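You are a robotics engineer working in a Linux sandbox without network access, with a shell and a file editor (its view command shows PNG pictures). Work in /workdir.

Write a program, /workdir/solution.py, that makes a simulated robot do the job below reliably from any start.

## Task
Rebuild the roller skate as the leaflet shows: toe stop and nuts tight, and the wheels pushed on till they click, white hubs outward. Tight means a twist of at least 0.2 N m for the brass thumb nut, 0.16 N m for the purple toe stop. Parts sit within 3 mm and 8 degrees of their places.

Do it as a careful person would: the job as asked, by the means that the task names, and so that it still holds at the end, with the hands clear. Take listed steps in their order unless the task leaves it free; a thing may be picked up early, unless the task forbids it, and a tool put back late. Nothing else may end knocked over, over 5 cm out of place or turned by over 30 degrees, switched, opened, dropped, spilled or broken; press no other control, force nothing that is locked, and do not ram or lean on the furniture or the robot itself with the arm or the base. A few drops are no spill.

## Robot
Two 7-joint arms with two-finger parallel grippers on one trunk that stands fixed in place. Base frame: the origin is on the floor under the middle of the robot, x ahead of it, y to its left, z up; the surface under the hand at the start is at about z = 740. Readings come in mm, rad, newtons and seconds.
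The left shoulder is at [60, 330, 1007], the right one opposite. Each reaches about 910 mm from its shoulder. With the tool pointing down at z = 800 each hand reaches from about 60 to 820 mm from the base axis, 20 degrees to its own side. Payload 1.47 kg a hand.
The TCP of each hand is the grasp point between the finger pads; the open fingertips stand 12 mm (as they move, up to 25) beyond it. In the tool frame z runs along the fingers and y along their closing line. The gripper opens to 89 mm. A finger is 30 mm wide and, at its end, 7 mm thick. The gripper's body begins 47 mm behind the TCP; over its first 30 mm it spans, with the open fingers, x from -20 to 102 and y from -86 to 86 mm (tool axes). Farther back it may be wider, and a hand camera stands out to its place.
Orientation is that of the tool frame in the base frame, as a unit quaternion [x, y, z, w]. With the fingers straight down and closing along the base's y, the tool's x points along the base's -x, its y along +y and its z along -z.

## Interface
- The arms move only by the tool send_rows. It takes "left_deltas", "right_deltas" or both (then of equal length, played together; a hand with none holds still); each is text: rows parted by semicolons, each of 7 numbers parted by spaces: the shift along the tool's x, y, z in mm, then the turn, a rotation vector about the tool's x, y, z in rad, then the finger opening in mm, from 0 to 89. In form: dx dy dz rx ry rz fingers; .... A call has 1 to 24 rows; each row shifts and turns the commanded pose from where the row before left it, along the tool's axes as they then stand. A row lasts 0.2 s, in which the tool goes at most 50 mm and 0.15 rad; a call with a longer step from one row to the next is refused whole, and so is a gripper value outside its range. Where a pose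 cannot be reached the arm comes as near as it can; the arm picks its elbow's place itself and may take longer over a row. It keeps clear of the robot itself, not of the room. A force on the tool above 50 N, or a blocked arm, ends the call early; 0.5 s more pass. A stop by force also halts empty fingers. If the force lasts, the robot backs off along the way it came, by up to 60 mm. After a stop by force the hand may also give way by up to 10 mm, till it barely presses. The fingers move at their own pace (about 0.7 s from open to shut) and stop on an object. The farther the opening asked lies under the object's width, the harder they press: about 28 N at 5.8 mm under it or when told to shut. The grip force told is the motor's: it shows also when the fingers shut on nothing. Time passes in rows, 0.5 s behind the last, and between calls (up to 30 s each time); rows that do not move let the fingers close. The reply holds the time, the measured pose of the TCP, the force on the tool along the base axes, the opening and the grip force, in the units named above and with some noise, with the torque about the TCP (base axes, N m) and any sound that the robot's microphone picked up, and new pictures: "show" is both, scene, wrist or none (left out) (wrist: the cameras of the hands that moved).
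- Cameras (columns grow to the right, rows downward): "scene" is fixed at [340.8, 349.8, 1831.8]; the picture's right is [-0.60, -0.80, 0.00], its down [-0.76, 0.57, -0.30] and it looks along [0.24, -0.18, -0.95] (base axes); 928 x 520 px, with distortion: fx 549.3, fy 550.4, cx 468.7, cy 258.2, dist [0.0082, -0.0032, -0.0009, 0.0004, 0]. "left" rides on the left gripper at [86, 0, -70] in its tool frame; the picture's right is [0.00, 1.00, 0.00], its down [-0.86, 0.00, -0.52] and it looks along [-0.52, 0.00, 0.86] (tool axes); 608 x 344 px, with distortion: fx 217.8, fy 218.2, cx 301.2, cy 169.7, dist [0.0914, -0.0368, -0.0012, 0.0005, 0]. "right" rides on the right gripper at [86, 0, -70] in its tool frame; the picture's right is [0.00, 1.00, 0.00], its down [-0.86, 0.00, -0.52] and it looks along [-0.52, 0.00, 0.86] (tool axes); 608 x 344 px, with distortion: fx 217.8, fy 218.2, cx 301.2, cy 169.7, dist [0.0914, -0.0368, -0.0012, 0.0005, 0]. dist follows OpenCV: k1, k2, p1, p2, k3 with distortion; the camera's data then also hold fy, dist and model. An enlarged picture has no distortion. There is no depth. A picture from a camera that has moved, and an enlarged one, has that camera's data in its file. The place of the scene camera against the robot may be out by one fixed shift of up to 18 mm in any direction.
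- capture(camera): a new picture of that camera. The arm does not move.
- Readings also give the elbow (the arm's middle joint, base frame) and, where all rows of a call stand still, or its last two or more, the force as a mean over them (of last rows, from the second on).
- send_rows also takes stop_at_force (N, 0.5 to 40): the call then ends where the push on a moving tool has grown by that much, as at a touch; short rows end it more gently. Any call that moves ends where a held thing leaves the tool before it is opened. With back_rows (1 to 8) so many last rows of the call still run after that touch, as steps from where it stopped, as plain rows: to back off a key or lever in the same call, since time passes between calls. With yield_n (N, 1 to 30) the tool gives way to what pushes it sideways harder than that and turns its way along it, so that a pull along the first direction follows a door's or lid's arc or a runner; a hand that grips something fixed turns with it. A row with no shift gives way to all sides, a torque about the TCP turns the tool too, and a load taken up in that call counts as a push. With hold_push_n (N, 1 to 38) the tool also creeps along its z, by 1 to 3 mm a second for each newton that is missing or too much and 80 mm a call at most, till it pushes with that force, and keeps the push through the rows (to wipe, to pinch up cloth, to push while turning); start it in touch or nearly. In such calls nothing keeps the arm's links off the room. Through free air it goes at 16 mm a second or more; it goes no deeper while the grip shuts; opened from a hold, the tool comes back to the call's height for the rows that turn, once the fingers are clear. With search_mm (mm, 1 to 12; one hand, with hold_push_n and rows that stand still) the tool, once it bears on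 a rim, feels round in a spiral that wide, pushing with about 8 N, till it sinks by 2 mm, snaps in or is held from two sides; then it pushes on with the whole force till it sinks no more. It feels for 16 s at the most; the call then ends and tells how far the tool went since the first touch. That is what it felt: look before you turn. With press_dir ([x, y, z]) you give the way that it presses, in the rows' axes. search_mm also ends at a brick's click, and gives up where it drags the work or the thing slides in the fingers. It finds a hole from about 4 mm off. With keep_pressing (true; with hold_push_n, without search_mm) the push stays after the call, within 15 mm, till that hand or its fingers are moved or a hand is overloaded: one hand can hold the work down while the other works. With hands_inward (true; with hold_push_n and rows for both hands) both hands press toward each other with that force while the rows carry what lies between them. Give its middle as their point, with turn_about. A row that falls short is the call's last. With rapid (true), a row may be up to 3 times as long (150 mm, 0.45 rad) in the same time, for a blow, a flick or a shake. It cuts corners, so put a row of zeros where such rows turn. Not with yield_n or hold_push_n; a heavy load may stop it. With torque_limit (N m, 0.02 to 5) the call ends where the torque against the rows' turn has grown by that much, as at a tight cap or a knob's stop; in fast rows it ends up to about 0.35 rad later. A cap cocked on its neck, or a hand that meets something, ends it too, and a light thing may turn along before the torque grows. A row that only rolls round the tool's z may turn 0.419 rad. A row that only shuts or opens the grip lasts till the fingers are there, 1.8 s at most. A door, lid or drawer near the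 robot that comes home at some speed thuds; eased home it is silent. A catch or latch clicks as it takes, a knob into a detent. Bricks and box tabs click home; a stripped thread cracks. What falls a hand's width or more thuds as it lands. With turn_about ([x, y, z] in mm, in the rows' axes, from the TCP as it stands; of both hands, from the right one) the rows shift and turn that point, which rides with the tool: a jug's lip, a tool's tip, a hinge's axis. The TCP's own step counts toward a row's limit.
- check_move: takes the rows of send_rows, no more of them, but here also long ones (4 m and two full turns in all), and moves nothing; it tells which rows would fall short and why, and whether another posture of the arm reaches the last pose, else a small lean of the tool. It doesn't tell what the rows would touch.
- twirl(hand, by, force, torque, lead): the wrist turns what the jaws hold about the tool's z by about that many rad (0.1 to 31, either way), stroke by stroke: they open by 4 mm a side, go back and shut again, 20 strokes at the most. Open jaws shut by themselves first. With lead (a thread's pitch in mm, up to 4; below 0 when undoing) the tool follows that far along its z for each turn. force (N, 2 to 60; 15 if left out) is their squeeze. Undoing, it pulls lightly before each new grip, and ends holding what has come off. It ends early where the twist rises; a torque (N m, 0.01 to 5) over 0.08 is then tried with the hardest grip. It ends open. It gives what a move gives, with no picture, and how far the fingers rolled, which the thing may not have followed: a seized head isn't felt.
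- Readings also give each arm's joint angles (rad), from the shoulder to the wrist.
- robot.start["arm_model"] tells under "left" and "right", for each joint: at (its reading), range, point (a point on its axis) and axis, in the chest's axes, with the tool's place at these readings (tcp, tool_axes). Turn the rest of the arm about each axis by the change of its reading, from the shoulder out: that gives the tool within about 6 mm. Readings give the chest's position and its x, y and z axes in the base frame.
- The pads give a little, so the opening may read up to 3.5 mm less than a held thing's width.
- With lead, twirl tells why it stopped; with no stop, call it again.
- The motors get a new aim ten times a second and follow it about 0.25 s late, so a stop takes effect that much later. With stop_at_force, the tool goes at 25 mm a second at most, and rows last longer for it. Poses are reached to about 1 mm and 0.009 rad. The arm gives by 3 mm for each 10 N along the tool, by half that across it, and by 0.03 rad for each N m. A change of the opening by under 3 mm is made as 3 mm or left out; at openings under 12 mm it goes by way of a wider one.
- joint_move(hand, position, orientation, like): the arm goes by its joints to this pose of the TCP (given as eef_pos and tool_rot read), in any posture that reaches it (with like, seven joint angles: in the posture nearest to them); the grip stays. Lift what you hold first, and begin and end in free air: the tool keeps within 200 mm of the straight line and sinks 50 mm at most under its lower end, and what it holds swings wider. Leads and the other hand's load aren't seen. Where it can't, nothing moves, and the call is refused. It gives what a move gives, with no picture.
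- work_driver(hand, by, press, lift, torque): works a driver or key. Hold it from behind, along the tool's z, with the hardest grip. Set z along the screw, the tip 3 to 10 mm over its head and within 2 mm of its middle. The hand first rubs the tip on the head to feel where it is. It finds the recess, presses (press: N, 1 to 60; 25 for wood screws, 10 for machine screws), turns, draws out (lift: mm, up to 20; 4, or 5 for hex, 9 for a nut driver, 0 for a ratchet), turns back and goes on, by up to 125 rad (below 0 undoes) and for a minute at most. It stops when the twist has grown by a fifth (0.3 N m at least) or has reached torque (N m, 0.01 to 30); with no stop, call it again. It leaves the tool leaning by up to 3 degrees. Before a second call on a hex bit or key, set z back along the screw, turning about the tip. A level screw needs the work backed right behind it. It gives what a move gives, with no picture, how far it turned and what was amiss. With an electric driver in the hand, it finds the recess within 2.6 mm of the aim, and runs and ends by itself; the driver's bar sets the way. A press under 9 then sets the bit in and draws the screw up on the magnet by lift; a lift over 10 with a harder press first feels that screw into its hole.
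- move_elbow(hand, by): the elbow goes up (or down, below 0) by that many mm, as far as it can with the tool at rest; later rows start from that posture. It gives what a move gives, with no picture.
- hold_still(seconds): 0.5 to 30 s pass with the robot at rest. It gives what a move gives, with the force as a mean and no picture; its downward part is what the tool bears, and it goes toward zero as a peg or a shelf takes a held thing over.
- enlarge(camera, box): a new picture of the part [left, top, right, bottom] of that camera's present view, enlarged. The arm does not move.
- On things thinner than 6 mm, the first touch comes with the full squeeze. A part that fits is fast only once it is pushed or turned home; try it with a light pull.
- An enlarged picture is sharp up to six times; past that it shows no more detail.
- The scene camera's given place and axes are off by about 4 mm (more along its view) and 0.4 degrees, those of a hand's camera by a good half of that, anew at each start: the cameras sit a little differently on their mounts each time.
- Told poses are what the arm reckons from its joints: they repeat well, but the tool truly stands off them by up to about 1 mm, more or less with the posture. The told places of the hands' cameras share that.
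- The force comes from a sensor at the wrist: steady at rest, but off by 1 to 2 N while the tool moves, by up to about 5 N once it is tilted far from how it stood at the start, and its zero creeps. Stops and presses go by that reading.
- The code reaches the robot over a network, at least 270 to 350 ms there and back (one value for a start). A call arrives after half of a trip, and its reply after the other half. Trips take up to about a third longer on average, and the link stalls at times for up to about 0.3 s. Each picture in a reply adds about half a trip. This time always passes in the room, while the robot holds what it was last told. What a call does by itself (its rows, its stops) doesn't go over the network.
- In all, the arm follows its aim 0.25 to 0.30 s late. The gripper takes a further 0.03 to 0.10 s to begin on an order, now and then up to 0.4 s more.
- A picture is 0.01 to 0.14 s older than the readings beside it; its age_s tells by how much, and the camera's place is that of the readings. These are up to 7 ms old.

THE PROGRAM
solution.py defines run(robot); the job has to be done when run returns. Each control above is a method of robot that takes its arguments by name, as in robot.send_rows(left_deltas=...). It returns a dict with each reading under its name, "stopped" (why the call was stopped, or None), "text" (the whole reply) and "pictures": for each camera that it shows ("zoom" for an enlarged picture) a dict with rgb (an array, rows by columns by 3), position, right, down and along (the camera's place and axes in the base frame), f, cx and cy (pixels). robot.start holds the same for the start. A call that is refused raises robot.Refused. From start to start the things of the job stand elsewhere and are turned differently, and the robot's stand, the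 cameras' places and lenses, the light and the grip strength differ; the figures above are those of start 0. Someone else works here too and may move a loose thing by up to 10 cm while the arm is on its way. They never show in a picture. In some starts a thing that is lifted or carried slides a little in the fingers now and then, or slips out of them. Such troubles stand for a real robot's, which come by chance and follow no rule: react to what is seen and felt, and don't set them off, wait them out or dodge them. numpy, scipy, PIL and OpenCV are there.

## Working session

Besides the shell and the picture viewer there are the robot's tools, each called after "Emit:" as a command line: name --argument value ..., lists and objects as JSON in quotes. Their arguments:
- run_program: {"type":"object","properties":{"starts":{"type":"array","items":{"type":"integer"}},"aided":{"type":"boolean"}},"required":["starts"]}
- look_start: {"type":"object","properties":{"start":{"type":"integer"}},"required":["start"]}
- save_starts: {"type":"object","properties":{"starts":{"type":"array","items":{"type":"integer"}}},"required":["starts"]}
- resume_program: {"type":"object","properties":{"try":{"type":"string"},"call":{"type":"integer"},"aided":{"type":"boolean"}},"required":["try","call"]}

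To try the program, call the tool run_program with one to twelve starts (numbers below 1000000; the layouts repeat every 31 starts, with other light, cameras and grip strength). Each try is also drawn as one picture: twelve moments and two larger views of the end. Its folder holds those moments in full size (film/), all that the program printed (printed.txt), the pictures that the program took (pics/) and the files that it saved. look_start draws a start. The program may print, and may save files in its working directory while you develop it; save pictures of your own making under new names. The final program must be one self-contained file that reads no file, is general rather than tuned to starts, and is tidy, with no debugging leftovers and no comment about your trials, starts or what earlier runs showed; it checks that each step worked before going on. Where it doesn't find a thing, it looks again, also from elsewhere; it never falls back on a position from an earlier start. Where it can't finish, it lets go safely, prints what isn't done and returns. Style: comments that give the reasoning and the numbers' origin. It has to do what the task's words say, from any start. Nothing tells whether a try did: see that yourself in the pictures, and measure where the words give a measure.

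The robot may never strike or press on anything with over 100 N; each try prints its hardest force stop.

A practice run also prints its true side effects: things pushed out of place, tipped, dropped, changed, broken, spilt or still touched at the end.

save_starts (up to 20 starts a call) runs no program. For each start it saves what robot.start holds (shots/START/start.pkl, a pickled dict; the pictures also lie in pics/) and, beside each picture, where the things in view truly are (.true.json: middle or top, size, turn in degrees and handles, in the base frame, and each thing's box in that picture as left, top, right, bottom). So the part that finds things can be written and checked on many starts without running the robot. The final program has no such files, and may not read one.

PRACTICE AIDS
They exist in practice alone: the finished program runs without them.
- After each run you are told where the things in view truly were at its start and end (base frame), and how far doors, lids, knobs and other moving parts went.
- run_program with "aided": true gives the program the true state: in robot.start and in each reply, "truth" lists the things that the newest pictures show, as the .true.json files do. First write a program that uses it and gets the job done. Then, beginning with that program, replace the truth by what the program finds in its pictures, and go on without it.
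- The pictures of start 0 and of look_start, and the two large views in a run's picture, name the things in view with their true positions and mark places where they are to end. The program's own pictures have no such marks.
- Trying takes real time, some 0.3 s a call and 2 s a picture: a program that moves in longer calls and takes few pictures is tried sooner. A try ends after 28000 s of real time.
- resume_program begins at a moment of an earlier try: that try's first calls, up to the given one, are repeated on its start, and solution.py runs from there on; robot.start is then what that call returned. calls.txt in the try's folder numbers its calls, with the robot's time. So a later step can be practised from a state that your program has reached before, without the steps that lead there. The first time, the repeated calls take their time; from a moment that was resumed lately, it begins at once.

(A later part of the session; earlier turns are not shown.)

View /tmp/a104.png

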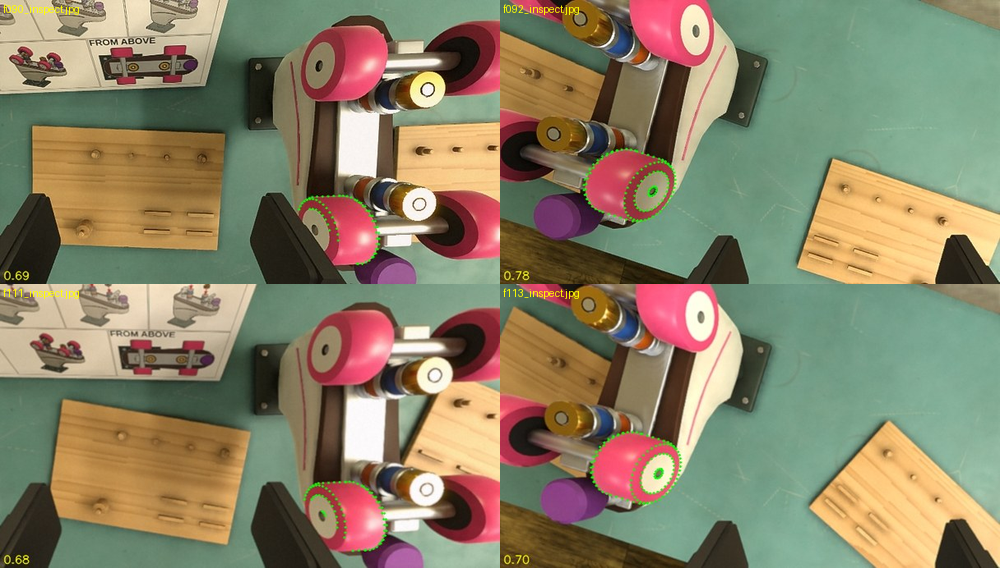

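Emit:
run_program --starts '[111,112,113,114,115,116,117,124,125,126,127,128]'

```text
start 111: the program ran to its end; ended at 2706 s after 1503 calls; force stops 0; side effects: none; picture: runs/059_start111/film.png
truly, at the start (base frame, mm): steel washer middle [692.0, 283.0, 760.0], turned -81.0 degrees; orange cushion middle [683.0, 337.0, 756.0], turned -81.0 degrees; blue cushion middle [674.0, 392.0, 755.0], turned -81.0 degrees; steel washer middle [666.0, 446.0, 760.0], turned -81.0 degrees; skate truck middle [561.0, 443.0, 773.0], turned 9.0 degrees; steel washer middle [716.0, -122.0, 760.0], turned -93.0 degrees; orange cushion middle [713.0, -177.0, 756.0], turned -93.0 degrees; blue cushion middle [711.0, -232.0, 755.0], turned -93.0 degrees; steel washer middle [708.0, -286.0, 760.0], turned -93.0 degrees; skate truck middle [604.0, -295.0, 773.0], turned -3.0 degrees; pink wheel middle [588.0, 264.0, 780.0], turned -58.0 degrees; pink wheel middle [578.0, 331.0, 780.0], turned -59.0 degrees; brass thumb nut middle [657.0, 503.0, 755.0], turned -81.0 degrees; pink wheel middle [611.0, -114.0, 780.0], turned -115.0 degrees; pink wheel middle [608.0, -182.0, 780.0], turned -115.0 degrees; brass thumb nut middle [705.0, -344.0, 755.0], turned -93.0 degrees
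truly, at the end (base frame, mm): steel washer middle [760.0, 110.0, 912.0], turned -54.0 degrees; orange cushion middle [760.0, 110.0, 921.0], turned -52.0 degrees; blue cushion middle [760.0, 110.0, 938.0], turned -22.0 degrees; steel washer middle [760.0, 110.0, 946.0], turned -4.0 degrees; skate truck middle [663.0, 109.0, 926.0], turned 180.0 degrees; steel washer middle [676.0, 110.0, 946.0], turned -42.0 degrees; orange cushion middle [675.0, 110.0, 921.0], turned -20.0 degrees; blue cushion middle [675.0, 110.0, 938.0], turned -97.0 degrees; steel washer middle [675.0, 109.0, 912.0], turned 1.0 degrees; skate truck middle [773.0, 110.0, 926.0], turned 1.0 degrees; pink wheel middle [783.0, 162.0, 942.0], turned -179.0 degrees; pink wheel middle [652.0, 161.0, 942.0], turned 0.0 degrees; brass thumb nut middle [760.0, 110.0, 954.0], turned -74.0 degrees; pink wheel middle [652.0, 58.0, 942.0], turned 0.0 degrees; pink wheel middle [785.0, 59.0, 942.0], turned 1.0 degrees; brass thumb nut middle [676.0, 110.0, 954.0], turned -61.0 degrees
rear truck: the truck slipped out of the fingers; trying again
== turn over truck: left cost 13.05 w 7.2 z [ 0.23  0.05 -0.97] [658.76 -51.82 993.99] 
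rear brass thumb nut: the fingers closed to 0.0 mm on the brass thumb nut; trying again
rear left wheel: the wheel slipped out of the fingers; trying again
Done: the skate is rebuilt.

start 112: the program ran to its end; ended at 1550 s after 703 calls; force stops 0; side effects: none; picture: runs/059_start112/film.png
truly, at the start (base frame, mm): steel washer middle [660.0, -270.0, 760.0], turned -135.0 degrees; orange cushion middle [700.0, -231.0, 756.0], turned -135.0 degrees; blue cushion middle [739.0, -192.0, 755.0], turned -135.0 degrees; steel washer middle [778.0, -154.0, 760.0], turned -135.0 degrees; skate truck middle [714.0, -71.0, 773.0], turned -45.0 degrees; steel washer middle [399.0, -513.0, 760.0], turned -116.0 degrees; orange cushion middle [375.0, -563.0, 756.0], turned -116.0 degrees; blue cushion middle [352.0, -612.0, 755.0], turned -116.0 degrees; steel washer middle [328.0, -662.0, 760.0], turned -116.0 degrees; skate truck middle [229.0, -629.0, 773.0], turned -26.0 degrees; pink wheel middle [584.0, -197.0, 780.0], turned -113.0 degrees; pink wheel middle [633.0, -149.0, 780.0], turned -113.0 degrees; brass thumb nut middle [819.0, -113.0, 755.0], turned -135.0 degrees; pink wheel middle [306.0, -465.0, 780.0], turned 174.0 degrees; pink wheel middle [276.0, -527.0, 780.0], turned 174.0 degrees; brass thumb nut middle [303.0, -714.0, 755.0], turned -116.0 degrees
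truly, at the end (base frame, mm): steel washer middle [556.0, -400.0, 912.0], turned -166.0 degrees; orange cushion middle [616.0, -460.0, 921.0], turned 174.0 degrees; blue cushion middle [616.0, -459.0, 938.0], turned -147.0 degrees; steel washer middle [615.0, -459.0, 912.0], turned 157.0 degrees; skate truck middle [625.0, -468.0, 926.0], turned -45.0 degrees; steel washer middle [556.0, -400.0, 946.0], turned -88.0 degrees; orange cushion middle [555.0, -400.0, 921.0], turned -104.0 degrees; blue cushion middle [555.0, -400.0, 938.0], turned -66.0 degrees; steel washer middle [615.0, -459.0, 946.0], turned 160.0 degrees; skate truck middle [547.0, -391.0, 926.0], turned 136.0 degrees; pink wheel middle [670.0, -439.0, 942.0], turned 135.0 degrees; pink wheel middle [503.0, -421.0, 942.0], turned 136.0 degrees; brass thumb nut middle [556.0, -400.0, 954.0], turned -66.0 degrees; pink wheel middle [575.0, -347.0, 942.0], turned -44.0 degrees; pink wheel middle [596.0, -512.0, 942.0], turned -45.0 degrees; brass thumb nut middle [615.0, -459.0, 954.0], turned -68.0 degrees
front brass thumb nut: the brass thumb nut slipped out of the fingers; trying again
front brass thumb nut: the brass thumb nut slipped out of the fingers; trying again
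front brass thumb nut: the brass thumb nut slipped out of the fingers; trying again
front brass thumb nut: the brass thumb nut slipped out of the fingers; trying again
Done: the skate is rebuilt.

start 113: the program ran to its end; ended at 1608 s after 830 calls; force stops 0; side effects: none; picture: runs/059_start113/film.png
truly, at the start (base frame, mm): steel washer middle [668.0, 262.0, 760.0], turned -92.0 degrees; orange cushion middle [670.0, 317.0, 756.0], turned -92.0 degrees; blue cushion middle [671.0, 372.0, 755.0], turned -92.0 degrees; steel washer middle [673.0, 427.0, 760.0], turned -92.0 degrees; skate truck middle [569.0, 443.0, 773.0], turned -2.0 degrees; steel washer middle [740.0, -88.0, 760.0], turned -84.0 degrees; orange cushion middle [746.0, -143.0, 756.0], turned -84.0 degrees; blue cushion middle [751.0, -197.0, 755.0], turned -84.0 degrees; steel washer middle [756.0, -252.0, 760.0], turned -84.0 degrees; skate truck middle [654.0, -275.0, 773.0], turned 6.0 degrees; pink wheel middle [563.0, 262.0, 780.0], turned -69.0 degrees; pink wheel middle [565.0, 330.0, 780.0], turned -69.0 degrees; brass thumb nut middle [675.0, 485.0, 755.0], turned -92.0 degrees; pink wheel middle [636.0, -95.0, 780.0], turned -107.0 degrees; pink wheel middle [642.0, -163.0, 780.0], turned -107.0 degrees; brass thumb nut middle [762.0, -310.0, 755.0], turned -84.0 degrees
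truly, at the end (base frame, mm): steel washer middle [760.0, 110.0, 912.0], turned -58.0 degrees; orange cushion middle [760.0, 110.0, 921.0], turned -57.0 degrees; blue cushion middle [760.0, 110.0, 938.0], turned -80.0 degrees; steel washer middle [760.0, 110.0, 946.0], turned -14.0 degrees; skate truck middle [773.0, 111.0, 926.0], turned 1.0 degrees; steel washer middle [677.0, 110.0, 946.0], turned -54.0 degrees; orange cushion middle [676.0, 110.0, 921.0], turned -20.0 degrees; blue cushion middle [676.0, 110.0, 938.0], turned -132.0 degrees; steel washer middle [676.0, 110.0, 912.0], turned -9.0 degrees; skate truck middle [663.0, 109.0, 926.0], turned -179.0 degrees; pink wheel middle [784.0, 162.0, 942.0], turned -179.0 degrees; pink wheel middle [651.0, 161.0, 942.0], turned -179.0 degrees; brass thumb nut middle [760.0, 110.0, 954.0], turned -1.0 degrees; pink wheel middle [653.0, 58.0, 942.0], turned 1.0 degrees; pink wheel middle [784.0, 59.0, 942.0], turned 1.0 degrees; brass thumb nut middle [676.0, 110.0, 954.0], turned -56.0 degrees
rear brass thumb nut: the fingers closed to 0.0 mm on the brass thumb nut; trying again
Done: the skate is rebuilt.

start 114: the program ran to its end; ended at 1821 s after 945 calls; force stops 0; side effects: none; picture: runs/059_start114/film.png
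truly, at the start (base frame, mm): steel washer middle [716.0, 274.0, 760.0], turned -74.0 degrees; orange cushion middle [701.0, 327.0, 756.0], turned -74.0 degrees; blue cushion middle [685.0, 380.0, 755.0], turned -74.0 degrees; steel washer middle [670.0, 433.0, 760.0], turned -74.0 degrees; skate truck middle [566.0, 416.0, 773.0], turned 16.0 degrees; steel washer middle [659.0, -138.0, 760.0], turned -89.0 degrees; orange cushion middle [661.0, -193.0, 756.0], turned -89.0 degrees; blue cushion middle [662.0, -248.0, 755.0], turned -89.0 degrees; steel washer middle [664.0, -303.0, 760.0], turned -89.0 degrees; skate truck middle [560.0, -319.0, 773.0], turned 1.0 degrees; pink wheel middle [616.0, 242.0, 780.0], turned -51.0 degrees; pink wheel middle [597.0, 307.0, 780.0], turned -51.0 degrees; brass thumb nut middle [654.0, 488.0, 755.0], turned -74.0 degrees; pink wheel middle [554.0, -138.0, 780.0], turned -111.0 degrees; pink wheel middle [556.0, -206.0, 780.0], turned -111.0 degrees; brass thumb nut middle [665.0, -361.0, 755.0], turned -89.0 degrees
truly, at the end (base frame, mm): steel washer middle [760.0, 111.0, 912.0], turned -42.0 degrees; orange cushion middle [760.0, 111.0, 921.0], turned -138.0 degrees; blue cushion middle [760.0, 110.0, 938.0], turned -14.0 degrees; steel washer middle [759.0, 110.0, 946.0], turned -1.0 degrees; skate truck middle [773.0, 111.0, 926.0], turned 0.0 degrees; steel washer middle [676.0, 109.0, 946.0], turned -32.0 degrees; orange cushion middle [676.0, 110.0, 921.0], turned 2.0 degrees; blue cushion middle [675.0, 110.0, 938.0], turned -24.0 degrees; steel washer middle [676.0, 110.0, 912.0], turned 8.0 degrees; skate truck middle [663.0, 109.0, 926.0], turned 180.0 degrees; pink wheel middle [784.0, 162.0, 942.0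], turned 180.0 degrees; pink wheel middle [653.0, 161.0, 942.0], turned 180.0 degrees; brass thumb nut middle [760.0, 110.0, 954.0], turned 21.0 degrees; pink wheel middle [652.0, 58.0, 942.0], turned 0.0 degrees; pink wheel middle [784.0, 59.0, 942.0], turned 0.0 degrees; brass thumb nut middle [676.0, 110.0, 954.0], turned -26.0 degrees
Done: the skate is rebuilt.

start 115: the program ran to its end; ended at 1532 s after 766 calls; force stops 1, the hardest at 50 N; side effects: none; picture: runs/059_start115/film.png
truly, at the start (base frame, mm): steel washer middle [667.0, 305.0, 760.0], turned -83.0 degrees; orange cushion middle [660.0, 359.0, 756.0], turned -83.0 degrees; blue cushion middle [654.0, 414.0, 755.0], turned -83.0 degrees; steel washer middle [648.0, 469.0, 760.0], turned -83.0 degrees; skate truck middle [543.0, 470.0, 773.0], turned 7.0 degrees; steel washer middle [660.0, -67.0, 760.0], turned -69.0 degrees; orange cushion middle [680.0, -119.0, 756.0], turned -69.0 degrees; blue cushion middle [700.0, -170.0, 755.0], turned -69.0 degrees; steel washer middle [720.0, -221.0, 760.0], turned -69.0 degrees; skate truck middle [627.0, -271.0, 773.0], turned 21.0 degrees; pink wheel middle [563.0, 290.0, 780.0], turned -44.0 degrees; pink wheel middle [555.0, 357.0, 780.0], turned -44.0 degrees; brass thumb nut middle [641.0, 526.0, 755.0], turned -83.0 degrees; pink wheel middle [561.0, -102.0, 780.0], turned -92.0 degrees; pink wheel middle [586.0, -166.0, 780.0], turned -92.0 degrees; brass thumb nut middle [740.0, -275.0, 755.0], turned -69.0 degrees
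truly, at the end (base frame, mm): steel washer middle [759.0, 110.0, 912.0], turned -164.0 degrees; orange cushion middle [761.0, 110.0, 921.0], turned -51.0 degrees; blue cushion middle [760.0, 110.0, 938.0], turned -23.0 degrees; steel washer middle [760.0, 110.0, 946.0], turned -15.0 degrees; skate truck middle [773.0, 110.0, 926.0], turned 1.0 degrees; steel washer middle [677.0, 110.0, 946.0], turned -31.0 degrees; orange cushion middle [676.0, 110.0, 921.0], turned 9.0 degrees; blue cushion middle [676.0, 110.0, 938.0], turned -25.0 degrees; steel washer middle [676.0, 110.0, 912.0], turned 20.0 degrees; skate truck middle [663.0, 109.0, 926.0], turned 180.0 degrees; pink wheel middle [653.0, 161.0, 942.0], turned 180.0 degrees; pink wheel middle [783.0, 162.0, 942.0], turned -179.0 degrees; brass thumb nut middle [760.0, 110.0, 954.0], turned -3.0 degrees; pink wheel middle [652.0, 58.0, 942.0], turned 0.0 degrees; pink wheel middle [785.0, 59.0, 942.0], turned 1.0 degrees; brass thumb nut middle [676.0, 110.0, 954.0], turned 61.0 degrees
Done: the skate is rebuilt.

start 116: the program ran to its end; ended at 1556 s after 694 calls; force stops 0; side effects: none; picture: runs/059_start116/film.png
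truly, at the start (base frame, mm): steel washer middle [725.0, 267.0, 760.0], turned -86.0 degrees; orange cushion middle [721.0, 322.0, 756.0], turned -86.0 degrees; blue cushion middle [717.0, 376.0, 755.0], turned -86.0 degrees; steel washer middle [713.0, 431.0, 760.0], turned -86.0 degrees; skate truck middle [609.0, 437.0, 773.0], turned 4.0 degrees; steel washer middle [718.0, -113.0, 760.0], turned -80.0 degrees; orange cushion middle [727.0, -168.0, 756.0], turned -80.0 degrees; blue cushion middle [736.0, -222.0, 755.0], turned -80.0 degrees; steel washer middle [746.0, -276.0, 760.0], turned -80.0 degrees; skate truck middle [645.0, -306.0, 773.0], turned 10.0 degrees; pink wheel middle [621.0, 256.0, 780.0], turned -63.0 degrees; pink wheel middle [616.0, 324.0, 780.0], turned -63.0 degrees; brass thumb nut middle [709.0, 489.0, 755.0], turned -86.0 degrees; pink wheel middle [614.0, -128.0, 780.0], turned -103.0 degrees; pink wheel middle [625.0, -195.0, 780.0], turned -103.0 degrees; brass thumb nut middle [756.0, -333.0, 755.0], turned -80.0 degrees
truly, at the end (base frame, mm): steel washer middle [760.0, 110.0, 912.0], turned -53.0 degrees; orange cushion middle [760.0, 111.0, 921.0], turned -161.0 degrees; blue cushion middle [761.0, 110.0, 938.0], turned -24.0 degrees; steel washer middle [760.0, 110.0, 946.0], turned -16.0 degrees; skate truck middle [773.0, 111.0, 926.0], turned 0.0 degrees; steel washer middle [677.0, 110.0, 946.0], turned -30.0 degrees; orange cushion middle [676.0, 111.0, 921.0], turned 3.0 degrees; blue cushion middle [675.0, 110.0, 938.0], turned -22.0 degrees; steel washer middle [676.0, 111.0, 912.0], turned -89.0 degrees; skate truck middle [663.0, 109.0, 926.0], turned -180.0 degrees; pink wheel middle [652.0, 161.0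, 942.0], turned -180.0 degrees; pink wheel middle [784.0, 162.0, 942.0], turned 180.0 degrees; brass thumb nut middle [760.0, 110.0, 954.0], turned 5.0 degrees; pink wheel middle [653.0, 58.0, 942.0], turned 0.0 degrees; pink wheel middle [783.0, 59.0, 942.0], turned 0.0 degrees; brass thumb nut middle [676.0, 110.0, 954.0], turned -44.0 degrees
Done: the skate is rebuilt.

start 117: the program ran to its end; ended at 1583 s after 783 calls; force stops 0; side effects: none; picture: runs/059_start117/film.png
truly, at the start (base frame, mm): steel washer middle [723.0, 259.0, 760.0], turned -93.0 degrees; orange cushion middle [726.0, 314.0, 756.0], turned -93.0 degrees; blue cushion middle [728.0, 369.0, 755.0], turned -93.0 degrees; steel washer middle [731.0, 423.0, 760.0], turned -93.0 degrees; skate truck middle [628.0, 441.0, 773.0], turned -3.0 degrees; steel washer middle [772.0, -99.0, 760.0], turned -110.0 degrees; orange cushion middle [753.0, -151.0, 756.0], turned -110.0 degrees; blue cushion middle [734.0, -202.0, 755.0], turned -110.0 degrees; steel washer middle [715.0, -254.0, 760.0], turned -110.0 degrees; skate truck middle [613.0, -230.0, 773.0], turned -20.0 degrees; pink wheel middle [618.0, 261.0, 780.0], turned -70.0 degrees; pink wheel middle [621.0, 328.0, 780.0], turned -70.0 degrees; brass thumb nut middle [734.0, 481.0, 755.0], turned -93.0 degrees; pink wheel middle [674.0, -60.0, 780.0], turned -133.0 degrees; pink wheel middle [651.0, -124.0, 780.0], turned -133.0 degrees; brass thumb nut middle [695.0, -308.0, 755.0], turned -110.0 degrees
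truly, at the end (base frame, mm): steel washer middle [760.0, 111.0, 912.0], turned -58.0 degrees; orange cushion middle [760.0, 111.0, 921.0], turned -58.0 degrees; blue cushion middle [760.0, 110.0, 938.0], turned -29.0 degrees; steel washer middle [760.0, 110.0, 946.0], turned -21.0 degrees; skate truck middle [663.0, 110.0, 926.0], turned -178.0 degrees; steel washer middle [677.0, 110.0, 946.0], turned -168.0 degrees; orange cushion middle [675.0, 110.0, 921.0], turned -106.0 degrees; blue cushion middle [676.0, 110.0, 938.0], turned -168.0 degrees; steel washer middle [675.0, 109.0, 912.0], turned -20.0 degrees; skate truck middle [773.0, 111.0, 926.0], turned 1.0 degrees; pink wheel middle [650.0, 161.0, 942.0], turned -178.0 degrees; pink wheel middle [784.0, 162.0, 942.0], turned -179.0 degrees; brass thumb nut middle [760.0, 110.0, 954.0], turned 43.0 degrees; pink wheel middle [785.0, 59.0, 942.0], turned 1.0 degrees; pink wheel middle [654.0, 58.0, 942.0], turned 2.0 degrees; brass thumb nut middle [676.0, 110.0, 954.0], turned -86.0 degrees
rear brass thumb nut: the brass thumb nut slipped out of the fingers; trying again
Done: the skate is rebuilt.

start 124: the program ran to its end; ended at 1529 s after 710 calls; force stops 0; side effects: none; picture: runs/059_start124/film.png
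truly, at the start (base frame, mm): steel washer middle [690.0, 341.0, 760.0], turned -88.0 degrees; orange cushion middle [688.0, 396.0, 756.0], turned -88.0 degrees; blue cushion middle [686.0, 451.0, 755.0], turned -88.0 degrees; steel washer middle [684.0, 506.0, 760.0], turned -88.0 degrees; skate truck middle [580.0, 515.0, 773.0], turned 2.0 degrees; steel washer middle [753.0, -40.0, 760.0], turned -90.0 degrees; orange cushion middle [753.0, -95.0, 756.0], turned -90.0 degrees; blue cushion middle [753.0, -150.0, 755.0], turned -90.0 degrees; steel washer middle [754.0, -205.0, 760.0], turned -90.0 degrees; skate truck middle [650.0, -219.0, 773.0], turned 0.0 degrees; pink wheel middle [585.0, 334.0, 780.0], turned -65.0 degrees; pink wheel middle [583.0, 402.0, 780.0], turned -65.0 degrees; brass thumb nut middle [682.0, 564.0, 755.0], turned -88.0 degrees; pink wheel middle [648.0, -38.0, 780.0], turned -112.0 degrees; pink wheel middle [648.0, -106.0, 780.0], turned -112.0 degrees; brass thumb nut middle [754.0, -263.0, 755.0], turned -90.0 degrees
truly, at the end (base frame, mm): steel washer middle [760.0, 111.0, 912.0], turned -162.0 degrees; orange cushion middle [760.0, 110.0, 921.0], turned -57.0 degrees; blue cushion middle [761.0, 110.0, 938.0], turned -31.0 degrees; steel washer middle [760.0, 110.0, 946.0], turned -18.0 degrees; skate truck middle [663.0, 110.0, 926.0], turned -178.0 degrees; steel washer middle [676.0, 110.0, 912.0], turned -50.0 degrees; orange cushion middle [676.0, 110.0, 921.0], turned -100.0 degrees; blue cushion middle [676.0, 110.0, 938.0], turned -140.0 degrees; steel washer middle [676.0, 110.0, 946.0], turned -139.0 degrees; skate truck middle [773.0, 111.0, 926.0], turned 0.0 degrees; pink wheel middle [651.0, 161.0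, 942.0], turned -178.0 degrees; pink wheel middle [784.0, 162.0, 942.0], turned 180.0 degrees; brass thumb nut middle [760.0, 110.0, 954.0], turned 34.0 degrees; pink wheel middle [784.0, 59.0, 942.0], turned 0.0 degrees; pink wheel middle [654.0, 58.0, 942.0], turned 2.0 degrees; brass thumb nut middle [676.0, 110.0, 954.0], turned 16.0 degrees
front brass thumb nut: the fingers closed to 0.0 mm on the brass thumb nut; trying again
Done: the skate is rebuilt.

start 125: the program ran to its end; ended at 1590 s after 755 calls; force stops 0; side effects: none; picture: runs/059_start125/film.png
truly, at the start (base frame, mm): steel washer middle [651.0, 203.0, 760.0], turned -107.0 degrees; orange cushion middle [668.0, 255.0, 756.0], turned -107.0 degrees; blue cushion middle [684.0, 308.0, 755.0], turned -107.0 degrees; steel washer middle [701.0, 360.0, 760.0], turned -107.0 degrees; skate truck middle [605.0, 404.0, 773.0], turned -17.0 degrees; steel washer middle [709.0, -66.0, 760.0], turned -96.0 degrees; orange cushion middle [703.0, -121.0, 756.0], turned -96.0 degrees; blue cushion middle [698.0, -176.0, 755.0], turned -96.0 degrees; steel washer middle [692.0, -230.0, 760.0], turned -96.0 degrees; skate truck middle [588.0, -233.0, 773.0], turned -6.0 degrees; pink wheel middle [550.0, 232.0, 780.0], turned -85.0 degrees; pink wheel middle [570.0, 297.0, 780.0], turned -85.0 degrees; brass thumb nut middle [718.0, 416.0, 755.0], turned -107.0 degrees; pink wheel middle [605.0, -53.0, 780.0], turned -118.0 degrees; pink wheel middle [598.0, -120.0, 780.0], turned -118.0 degrees; brass thumb nut middle [687.0, -288.0, 755.0], turned -96.0 degrees
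truly, at the end (base frame, mm): steel washer middle [760.0, 111.0, 946.0], turned 16.0 degrees; orange cushion middle [760.0, 111.0, 921.0], turned -67.0 degrees; blue cushion middle [760.0, 111.0, 938.0], turned -34.0 degrees; steel washer middle [760.0, 111.0, 912.0], turned -67.0 degrees; skate truck middle [663.0, 109.0, 926.0], turned 180.0 degrees; steel washer middle [677.0, 109.0, 912.0], turned -109.0 degrees; orange cushion middle [675.0, 110.0, 921.0], turned -21.0 degrees; blue cushion middle [676.0, 109.0, 938.0], turned -102.0 degrees; steel washer middle [676.0, 110.0, 946.0], turned -31.0 degrees; skate truck middle [773.0, 111.0, 926.0], turned 0.0 degrees; pink wheel middle [653.0, 161.0, 942.0], turned 180.0 degrees; pink wheel middle [785.0, 162.0, 942.0], turned 180.0 degrees; brass thumb nut middle [760.0, 110.0, 954.0], turned 0.0 degrees; pink wheel middle [784.0, 59.0, 942.0], turned 0.0 degrees; pink wheel middle [652.0, 58.0, 942.0], turned 0.0 degrees; brass thumb nut middle [676.0, 110.0, 954.0], turned 43.0 degrees
Done: the skate is rebuilt.

start 126: the program ran to its end; ended at 1612 s after 784 calls; force stops 0; side effects: none; picture: runs/059_start126/film.png
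truly, at the start (base frame, mm): steel washer middle [730.0, 364.0, 760.0], turned -86.0 degrees; orange cushion middle [727.0, 419.0, 756.0], turned -86.0 degrees; blue cushion middle [723.0, 474.0, 755.0], turned -86.0 degrees; steel washer middle [720.0, 529.0, 760.0], turned -86.0 degrees; skate truck middle [615.0, 535.0, 773.0], turned 4.0 degrees; steel washer middle [752.0, -137.0, 760.0], turned -79.0 degrees; orange cushion middle [762.0, -191.0, 756.0], turned -79.0 degrees; blue cushion middle [773.0, -245.0, 755.0], turned -79.0 degrees; steel washer middle [783.0, -299.0, 760.0], turned -79.0 degrees; skate truck middle [684.0, -331.0, 773.0], turned 11.0 degrees; pink wheel middle [625.0, 354.0, 780.0], turned -64.0 degrees; pink wheel middle [621.0, 422.0, 780.0], turned -64.0 degrees; brass thumb nut middle [716.0, 587.0, 755.0], turned -86.0 degrees; pink wheel middle [648.0, -154.0, 780.0], turned -102.0 degrees; pink wheel middle [661.0, -220.0, 780.0], turned -102.0 degrees; brass thumb nut middle [794.0, -356.0, 755.0], turned -79.0 degrees
truly, at the end (base frame, mm): steel washer middle [760.0, 110.0, 946.0], turned -163.0 degrees; orange cushion middle [760.0, 110.0, 921.0], turned -58.0 degrees; blue cushion middle [759.0, 110.0, 938.0], turned -29.0 degrees; steel washer middle [759.0, 110.0, 912.0], turned -82.0 degrees; skate truck middle [773.0, 110.0, 926.0], turned 1.0 degrees; steel washer middle [677.0, 110.0, 946.0], turned -31.0 degrees; orange cushion middle [676.0, 111.0, 921.0], turned -89.0 degrees; blue cushion middle [676.0, 110.0, 938.0], turned -20.0 degrees; steel washer middle [676.0, 111.0, 912.0], turned -79.0 degrees; skate truck middle [663.0, 110.0, 926.0], turned -179.0 degrees; pink wheel middle [651.0, 161.0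, 942.0], turned -179.0 degrees; pink wheel middle [783.0, 162.0, 942.0], turned -179.0 degrees; brass thumb nut middle [760.0, 110.0, 954.0], turned -11.0 degrees; pink wheel middle [653.0, 58.0, 942.0], turned 1.0 degrees; pink wheel middle [785.0, 59.0, 942.0], turned 1.0 degrees; brass thumb nut middle [676.0, 110.0, 954.0], turned 54.0 degrees
Done: the skate is rebuilt.

start 127: the program ran to its end; ended at 1808 s after 955 calls; force stops 0; side effects: none; picture: runs/059_start127/film.png
truly, at the start (base frame, mm): steel washer middle [710.0, 342.0, 760.0], turned -88.0 degrees; orange cushion middle [708.0, 397.0, 756.0], turned -88.0 degrees; blue cushion middle [706.0, 452.0, 755.0], turned -88.0 degrees; steel washer middle [704.0, 507.0, 760.0], turned -88.0 degrees; skate truck middle [599.0, 516.0, 773.0], turned 2.0 degrees; steel washer middle [721.0, -139.0, 760.0], turned -69.0 degrees; orange cushion middle [740.0, -191.0, 756.0], turned -69.0 degrees; blue cushion middle [760.0, -242.0, 755.0], turned -69.0 degrees; steel washer middle [780.0, -293.0, 760.0], turned -69.0 degrees; skate truck middle [688.0, -343.0, 773.0], turned 21.0 degrees; pink wheel middle [605.0, 336.0, 780.0], turned -65.0 degrees; pink wheel middle [602.0, 403.0, 780.0], turned -65.0 degrees; brass thumb nut middle [701.0, 565.0, 755.0], turned -88.0 degrees; pink wheel middle [622.0, -174.0, 780.0], turned -92.0 degrees; pink wheel middle [646.0, -238.0, 780.0], turned -92.0 degrees; brass thumb nut middle [801.0, -348.0, 755.0], turned -69.0 degrees
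truly, at the end (base frame, mm): steel washer middle [759.0, 111.0, 912.0], turned -163.0 degrees; orange cushion middle [760.0, 111.0, 921.0], turned -59.0 degrees; blue cushion middle [759.0, 110.0, 938.0], turned -25.0 degrees; steel washer middle [759.0, 110.0, 946.0], turned -55.0 degrees; skate truck middle [773.0, 111.0, 926.0], turned 0.0 degrees; steel washer middle [676.0, 110.0, 912.0], turned -11.0 degrees; orange cushion middle [675.0, 110.0, 921.0], turned 10.0 degrees; blue cushion middle [676.0, 109.0, 938.0], turned -63.0 degrees; steel washer middle [676.0, 109.0, 946.0], turned -111.0 degrees; skate truck middle [663.0, 110.0, 926.0], turned -178.0 degrees; pink wheel middle [650.0, 161.0, 942.0], turned -178.0 degrees; pink wheel middle [784.0, 162.0, 942.0], turned -180.0 degrees; brass thumb nut middle [760.0, 110.0, 954.0], turned -2.0 degrees; pink wheel middle [785.0, 59.0, 942.0], turned 0.0 degrees; pink wheel middle [654.0, 58.0, 942.0], turned 2.0 degrees; brass thumb nut middle [676.0, 110.0, 954.0], turned -20.0 degrees
toe stop: the fingers closed to 0.0 mm on the toe stop; trying again
lower front steel washer: the steel washer slipped out of the fingers; trying again
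rear truck: the truck slipped out of the fingers; trying again
front blue cushion: the blue cushion slipped out of the fingers; trying again
Done: the skate is rebuilt.

start 128: the program ran to its end; ended at 1644 s after 800 calls; force stops 0; side effects: none; picture: runs/059_start128/film.png
truly, at the start (base frame, mm): steel washer middle [710.0, 253.0, 760.0], turned -77.0 degrees; orange cushion middle [698.0, 307.0, 756.0], turned -77.0 degrees; blue cushion middle [686.0, 360.0, 755.0], turned -77.0 degrees; steel washer middle [674.0, 414.0, 760.0], turned -77.0 degrees; skate truck middle [569.0, 404.0, 773.0], turned 13.0 degrees; steel washer middle [694.0, -95.0, 760.0], turned -92.0 degrees; orange cushion middle [692.0, -150.0, 756.0], turned -92.0 degrees; blue cushion middle [691.0, -205.0, 755.0], turned -92.0 degrees; steel washer middle [690.0, -260.0, 760.0], turned -92.0 degrees; skate truck middle [585.0, -270.0, 773.0], turned -2.0 degrees; pink wheel middle [609.0, 227.0, 780.0], turned -55.0 degrees; pink wheel middle [594.0, 293.0, 780.0], turned -55.0 degrees; brass thumb nut middle [661.0, 471.0, 755.0], turned -77.0 degrees; pink wheel middle [589.0, -89.0, 780.0], turned -114.0 degrees; pink wheel middle [587.0, -157.0, 780.0], turned -114.0 degrees; brass thumb nut middle [688.0, -318.0, 755.0], turned -92.0 degrees
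truly, at the end (base frame, mm): steel washer middle [760.0, 111.0, 912.0], turned -56.0 degrees; orange cushion middle [761.0, 111.0, 921.0], turned -150.0 degrees; blue cushion middle [761.0, 111.0, 938.0], turned -21.0 degrees; steel washer middle [760.0, 110.0, 946.0], turned -2.0 degrees; skate truck middle [773.0, 111.0, 926.0], turned 0.0 degrees; steel washer middle [676.0, 110.0, 946.0], turned -54.0 degrees; orange cushion middle [676.0, 110.0, 921.0], turned 2.0 degrees; blue cushion middle [676.0, 109.0, 938.0], turned -30.0 degrees; steel washer middle [676.0, 109.0, 912.0], turned 2.0 degrees; skate truck middle [663.0, 109.0, 926.0], turned -180.0 degrees; pink wheel middle [784.0, 162.0, 942.0], turned 180.0 degrees; pink wheel middle [652.0, 161.0, 942.0], turned 0.0 degrees; brass thumb nut middle [760.0, 110.0, 954.0], turned 27.0 degrees; pink wheel middle [653.0, 58.0, 942.0], turned 0.0 degrees; pink wheel middle [784.0, 59.0, 942.0], turned 0.0 degrees; brass thumb nut middle [676.0, 110.0, 954.0], turned -65.0 degrees
front right wheel: the wheel slipped out of the fingers; trying again
front left wheel: the wheel slipped out of the fingers; trying again
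Done: the skate is rebuilt.
```

```bash
cd /workdir/dev; ls; grep -m1 -B14 'stops so far: 1' ../runs/059_start115/log.txt | cut -c1-260
```

```text
arm.py
bak1
bak2
bak3
bak4
bak5
bak6
bak7
bak8
bak9
brief.sh
cal.py
dbg.py
e1.py
e10.py
e11.py
e12.py
e13.py
e14.py
e15.py
e16.py
e17.py
e18.py
e19.py
e2.py
e20.py
e21.py
e22.py
e23.py
e3.py
e4.py
e5.py
e6.py
e7.py
e8.py
e9.py
ex.py
final.sh
final_v1.py
geo.py
harness.py
head.py
job.py
job_old.py
lib0.py
main.py
meas.py
mk.sh
models.py
off.py
plan.py
quiet.py
rep.py
run.py
sheet.py
stub.py
t1.py
t11.py
t12.py
t13.py
t14.py
t15.py
t16.py
t17.py
t18.py
t19.py
t2.py
t20.py
t21.py
t22.py
t23.py
t24.py
t25.py
t26.py
t27.py
t28.py
t29.py
t3.py
t30.py
t31.py
t32.py
t33.py
t34.py
t35.py
t36.py
t37.py
t38.py
t39.py
t4.py
t40.py
t41.py
t42.py
t43.py
t44.py
t45.py
t46.py
t47.py
t48.py
t49.py
t5.py
t50.py
t51.py
t52.py
t53.py
t54.py
t55.py
t56.py
t6.py
t7.py
t8.py
t9.py
tri.py
CHECKPOINT 307
== rear brass thumb nut: left cost 5.70 from [643.08 525.39 756.25] z [ 0.38 -0.52 -0.77] -> [ 0.49  0.41 -0.77] arc 110
687.4 r move<rise<use p[ 647.4   93.7 1046.3] F[ 1.1 -0.1  0.3] M[ 0.04  0.12 -0.01] g37.9 q0.7 0.5 -0.0 1.5 -0.5 0.7 0.8
689.5 r swing<park<use p[ 471.2 -413.1 1110.1] F[0.9 0.  0.5] M[ 0.01  0.14 -0.05] g37.9 q-0.2 -0.6 -0.0 2.4 0.0 0.9 -0.0
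692.5 l swing<take<attempt p[ 640.2  529.  1046.8] F[-0.4  0.2  0. ] M[ 0.02 -0.04  0.05] g37.9 q-0.7 0.4 0.2 1.5 0.6 1.3 -1.7
694.9 l move<take<attempt p[640.1 529.2 846.5] F[-0.2  0.5  0.2] M[ 0.01 -0.01  0.02] g46.0 q-0.7 0.6 0.2 1.7 0.7 0.9 -1.9
  pick brass thumb nut 0.62 (array([641.3 , 524.55, 756.66]), array([-1.78, -0.83,  0.41]), array([-0., -0.,  0.]))
699.1 l move<take<attempt p[637.6 529.  782.2] F[-0.5  0.3  0.4] M[ 0.03 -0.04  0.06] g46.0 q-0.7 0.7 0.3 1.7 0.8 0.8 -2.0
700.5 l fingers<take<attempt p[637.5 528.9 782.1] F[-0.7  0.2  0.4] M[ 0.04 -0.05  0.07] g25.9 q-0.7 0.7 0.3 1.7 0.8 0.8 -2.0
706.3 l move<carry<slide_on p[ 730.1  134.3 1013.7] F[-0.5  0.3  0.3] M[-0.07 -0.04  0.01] g25.9 q0.5 0.6 -0.1 1.2 -0.5 1.1 1.1
707.8 l move<carry<slide_on p[ 740.9   90.8 1005.4] F[-0.6  0.4 -0.1] M[-0.06 -0.07  0.  ] g25.9 q0.6 0.7 -0.2 1.1 -0.6 1.1 1.4
  held 0.55 [-0.98 -0.43 -0.12] [-0.01  0.03  0.  ] slid 0.61 [-0.85 -0.46  1.6 ] [ 0.03  0.09 -0.  ]
  host 0.89 [0.3  0.85 1.04] pin 0.88 [-0.   -0.07  0.  ]
712.4 l move<slide_on<attempt p[757.8 105.7 997.2] F[-0.4  0.3 -0.2] M[-0.04 -0.05  0.02] g25.9 q0.6 0.8 -0.2 1.1 -0.6 1.1 1.4
714.0 l press<slide_on<attempt p[757.4 108.  990.8] F[ 3.7 -3.1 -0.3] M[-0.15 -0.17 -0.01] g25.6 q0.6 0.8 -0.2 1.1 -0.6 1.1 1.4 stops so far: 1, the hardest at 50 N stopped in row 2 (left hand): the force on the tool passed its limit at 50 N (the readings are 
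```

```bash
cd /workdir/dev; cat brief.sh; ./brief.sh 059_start111 | cut -c1-220 | head -120
```

```text
#!/bin/bash
# brief.sh run : log without the per-call trace
grep -v -E '^[0-9]+\.[0-9] [lr] |^  push |^  hub' /workdir/runs/$1/log.txt | sed 's/array//g; s/  */ /g' | cut -c1-190
calib left 0.62 [1.98 3.13 2.24]
calib right 0.51 [-1.89 1.57 -1.34]
skate 0.75 [718.44 108.3 902.93] [-0.01 0.04 0.11]
board 1 0.51 [675.71 390.52 751. ] [0. 0. 9.31]
board -1 0.68 [ 709.92 -231.53 750.85] [-0. 0. -2.7]
 wide toe stop [579.1 132.84 755. ] [[573.0, 125.0, 756.0]]
 stray 0.84 [572.99 125.25 757.04] [ 0. -0.04 1. ]
 two looks 0.73 [573.14 126.12 755.15] [ 0. -0. 1.] leaning 0.74 [573.3 126.12 755.1 ] [0.01 0.02 1. ]
 air -0.4
 room 0.0 True
CHECKPOINT 26
== toe stop: left cost 8.62 from [573.15 126.12 755.57] z [ 0.76 -0.13 -0.64] -> [ 0.59 -0.49 -0.64] arc 80
 pick toe stop 0.76 (([573.3 , 126.69, 756.46]), ([0.15, 0.57, 0.89]), ([-0., -0., -0.]))
 held 0.58 [-0.47 0.18 -0.11] [-0.01 -0.03 0. ] slid 0.63 [0.38 0.17 0.29] [ 0.03 -4.82 -0.02]
 host 0.77 [-0.43 0.45 0.01] pin 0.75 [ 0.05 -0.07 -0. ]
 felt 4.37 [-0.67 1.05 4.37]
 stroke 7.3 True 55 [-0.15 -0.57 7.39] F [ 4.8 -2.4 3.9] 37.6
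 top -3.04
 step 1 -0.016 [ 0. -0.1 0.2] 37.6
 step 2 -0.01 [-0.1 0.2 0. ] 37.6
 step 3 -0.019 [ 0.2 -0.1 0.5] 37.6
 step 4 -0.025 [0.2 0.2 0.4] 37.6
 step 5 -0.033 [ 0.1 -0.2 0.3] 37.6
 step 6 0.025 [ 0. 0.1 -0.1] 37.6
 step 7 -0.024 [ 0.1 0.1 -0.1] 37.6
 step 8 -0.033 [ 0. -0.3 0.2] 37.6
 tightened 0.037 drift -0.017 8
 stroke 6.91 True 55 [-0.4 -0.16 7.09] F [ 5.1 -2.4 3.4] 37.6
 step 1 -0.001 [ 0. -0.1 0.1] 38.1
 step 2 -0.027 [0. 0.1 0. ] 38.1
 step 3 0.007 [-0.6 0.2 -0.4] 38.1
 step 4 -0.046 [0.5 0.1 0. ] 38.1
 step 5 -0.052 [ 0. 0.1 -0.1] 38.1
 step 6 -0.026 [ 0.2 0.5 -0.1] 38.1
 step 7 -0.07 [ 0.3 -0.1 -0.5] 38.1
 step 8 -0.059 [0.9 0.1 0.1] 38.1
 tightened 0.021 drift -0.037 8
 stroke 6.52 True 55 [ 0.13 -0.46 5.01] F [ 1.1 -2.8 3.1] 38.1
 step 1 0.038 [-1.1 -0.4 0.6] 38.1
 step 2 0.004 [-0.8 -0.3 0.3] 38.1
 step 3 -0.001 [ 0. -0.5 0.3] 38.1
 step 4 0.001 [-0.5 -0.3 0. ] 38.1
 step 5 0.038 [-0.8 -0.5 0.4] 38.1
 step 6 0.062 [-0.9 -0.4 0.8] 38.1
 step 7 0.058 [1.7 0.5 0.4] 38.1
 step 8 0.004 [-1. 0.4 -0.5] 38.1
 tightened 0.031 drift 0.049 8
 stroke 6.13 True 55 [-0.3 -0.21 4.66] F [-0.4 -2.7 4. ] 37.2
 step 1 -0.029 [0.3 0.4 0. ] 38.1
 step 2 0.006 [-2.7 -0.1 -0.4] 38.1
 step 3 0.0 [ 0. -0.4 0. ] 38.1
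 step 4 -0.008 [-0.1 -0.1 0.1] 38.1
 step 5 0.003 [ 0. -0.1 0.2] 38.1
 step 6 0.055 [-0.7 -0.3 0.1] 38.1
 step 7 0.014 [-0.1 -0.2 -0.3] 38.1
 step 8 -0.052 [ 0.4 -0.1 0.3] 38.1
 tightened 0.119 drift -0.085 8
 step 1 0.09 [-0.4 -1.1 0. ] 37.2
 step 2 0.024 [ 0.1 -0.7 0.7] 37.2
 step 3 0.056 [-0.5 -0.5 0.1] 37.2
 step 4 0.018 [ 0.1 -0.5 0.2] 37.2
 step 5 0.012 [ 0. -0.5 0. ] 37.2
 step 6 0.049 [-0.3 -0.4 0.6] 37.2
 step 7 0.013 [-1.3 -0.1 -4.4] 37.2
 step 8 0.025 [-1.3 0.3 0.1] 37.2
 tightened 0.087 drift 0.027 8
 step 1 0.046 [-0.6 -0.4 0.6] 38.1
 step 2 0.045 [-0.6 -0.2 0.2] 38.1
 step 3 0.037 [-0.4 0.1 0.5] 38.1
 step 4 0.016 [-0.4 -0.1 0.2] 38.1
 step 5 0.044 [-0.6 -0.1 -0.2] 38.1
 step 6 -0.01 [-0.4 -0.2 0.6] 38.1
 step 7 0.021 [ 1.1 -1.9 0.4] 38.1
 step 8 -0.016 [-0.2 0.3 0.3] 38.1
 tightened 0.061 drift -0.026 8
 stroke 5.33 True 55 [-0.18 -0.27 3.84] F [-0.8 -2.4 3.1] 38.1
 step 1 -0.018 [-0.2 -0.6 0.3] 37.6
 step 2 -0.037 [0. 0. 0.5] 37.6
 step 3 0.002 [-0.2 -0.3 0.5] 37.6
 step 4 -0.035 [ 0.1 -0.2 0.4] 37.6
 step 5 -0.041 [ 0. -0.1 0.6] 37.6
 step 6 -0.114 [ 1.3 -0.5 0.6] 37.6
 step 7 -0.031 [ 0.1 -0.3 0.4] 37.6
 step 8 -0.014 [-1.2 1. -4.6] 37.6
 tightened 0.008 drift -0.015 8
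 stroke 4.82 True 55 [-0.1 -0.23 4.27] F [-3.8 -2. 5.2] 37.2
 step 1 0.021 [-0.7 0. -0.1] 38.1
 step 2 0.016 [-0.4 0.1 0.3] 38.1
 step 3 0.038 [-0.4 0. 0.3] 38.1
 step 4 0.007 [-0.4 -0.2 0.2] 38.1
 step 5 0.054 [-0.6 -0.5 0.4] 38.1
 step 6 -0.002 [-0.3 0.2 -0.4] 38.1
 step 7 0.032 [-0.8 -0.1 0.1] 38.1
 step 8 0.04 [-0.6 0.4 0. ] 38.1
 tightened 0.036 drift 0.03 8
 stroke 4.31 True 55 [ 0.27 -0.7 2.4 ] F [-0.7 -3.5 3. ] 38.1
 step 1 -0.008 [-2.3 -0.7 0.7] 37.6
 step 2 0.013 [-0.5 -0.7 0.1] 37.6
 step 3 -0.019 [ 0.3 -0.9 0.1] 37.6
 step 4 0.025 [-0.1 -0.9 0.2] 37.6
 step 5 -0.02 [ 0. -0.6 -0.1] 37.6
 step 6 -0.009 [ 0. -0.2 0.1] 37.6
 step 7 0.019 [ 0.7 -0.1 0.3] 37.6
 step 8 0.028 [-0.3 -0.4 0.2] 37.6
 tightened 0.013 drift 0.025 8
 stroke 3.8 True 55 [-0.42 0.29 2.9 ] F [-2.5 -2.6 2.8] 37.6
 step 1 0.06 [-2.7 -1.3 0.1] 37.6
 step 2 0.007 [ 0.4 -0.6 0.8] 37.6
 step 3 0.033 [ 0.9 -0.7 0.2] 37.6
 step 4 0.062 [-0.2 -0.4 -0.3] 37.6
 step 5 0.036 [ 0.3 -0.2 0. ] 37.6
 step 6 0.073 [ 1.6 -0.7 0.5] 37.6
 step 7 0.076 [ 0.9 -0.5 0.2] 37.6
 step 8 0.022 [-1.7 1.8 -0.3] 37.6
 tightened 0.067 drift 0.011 8
 stroke 3.29 True 55 [-0.27 -0.42 1.82] F [-0.8 -2.3 3.9] 37.6
 step 1 0.017 [-2.5 0.1 0.4] 38.1
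 step 2 0.036 [-0.2 -0.4 0. ] 38.1
 step 3 0.039 [-0.1 -0.1 0.2] 38.1
 step 4 0.017 [-0.2 -0.4 -0.5] 38.1
```

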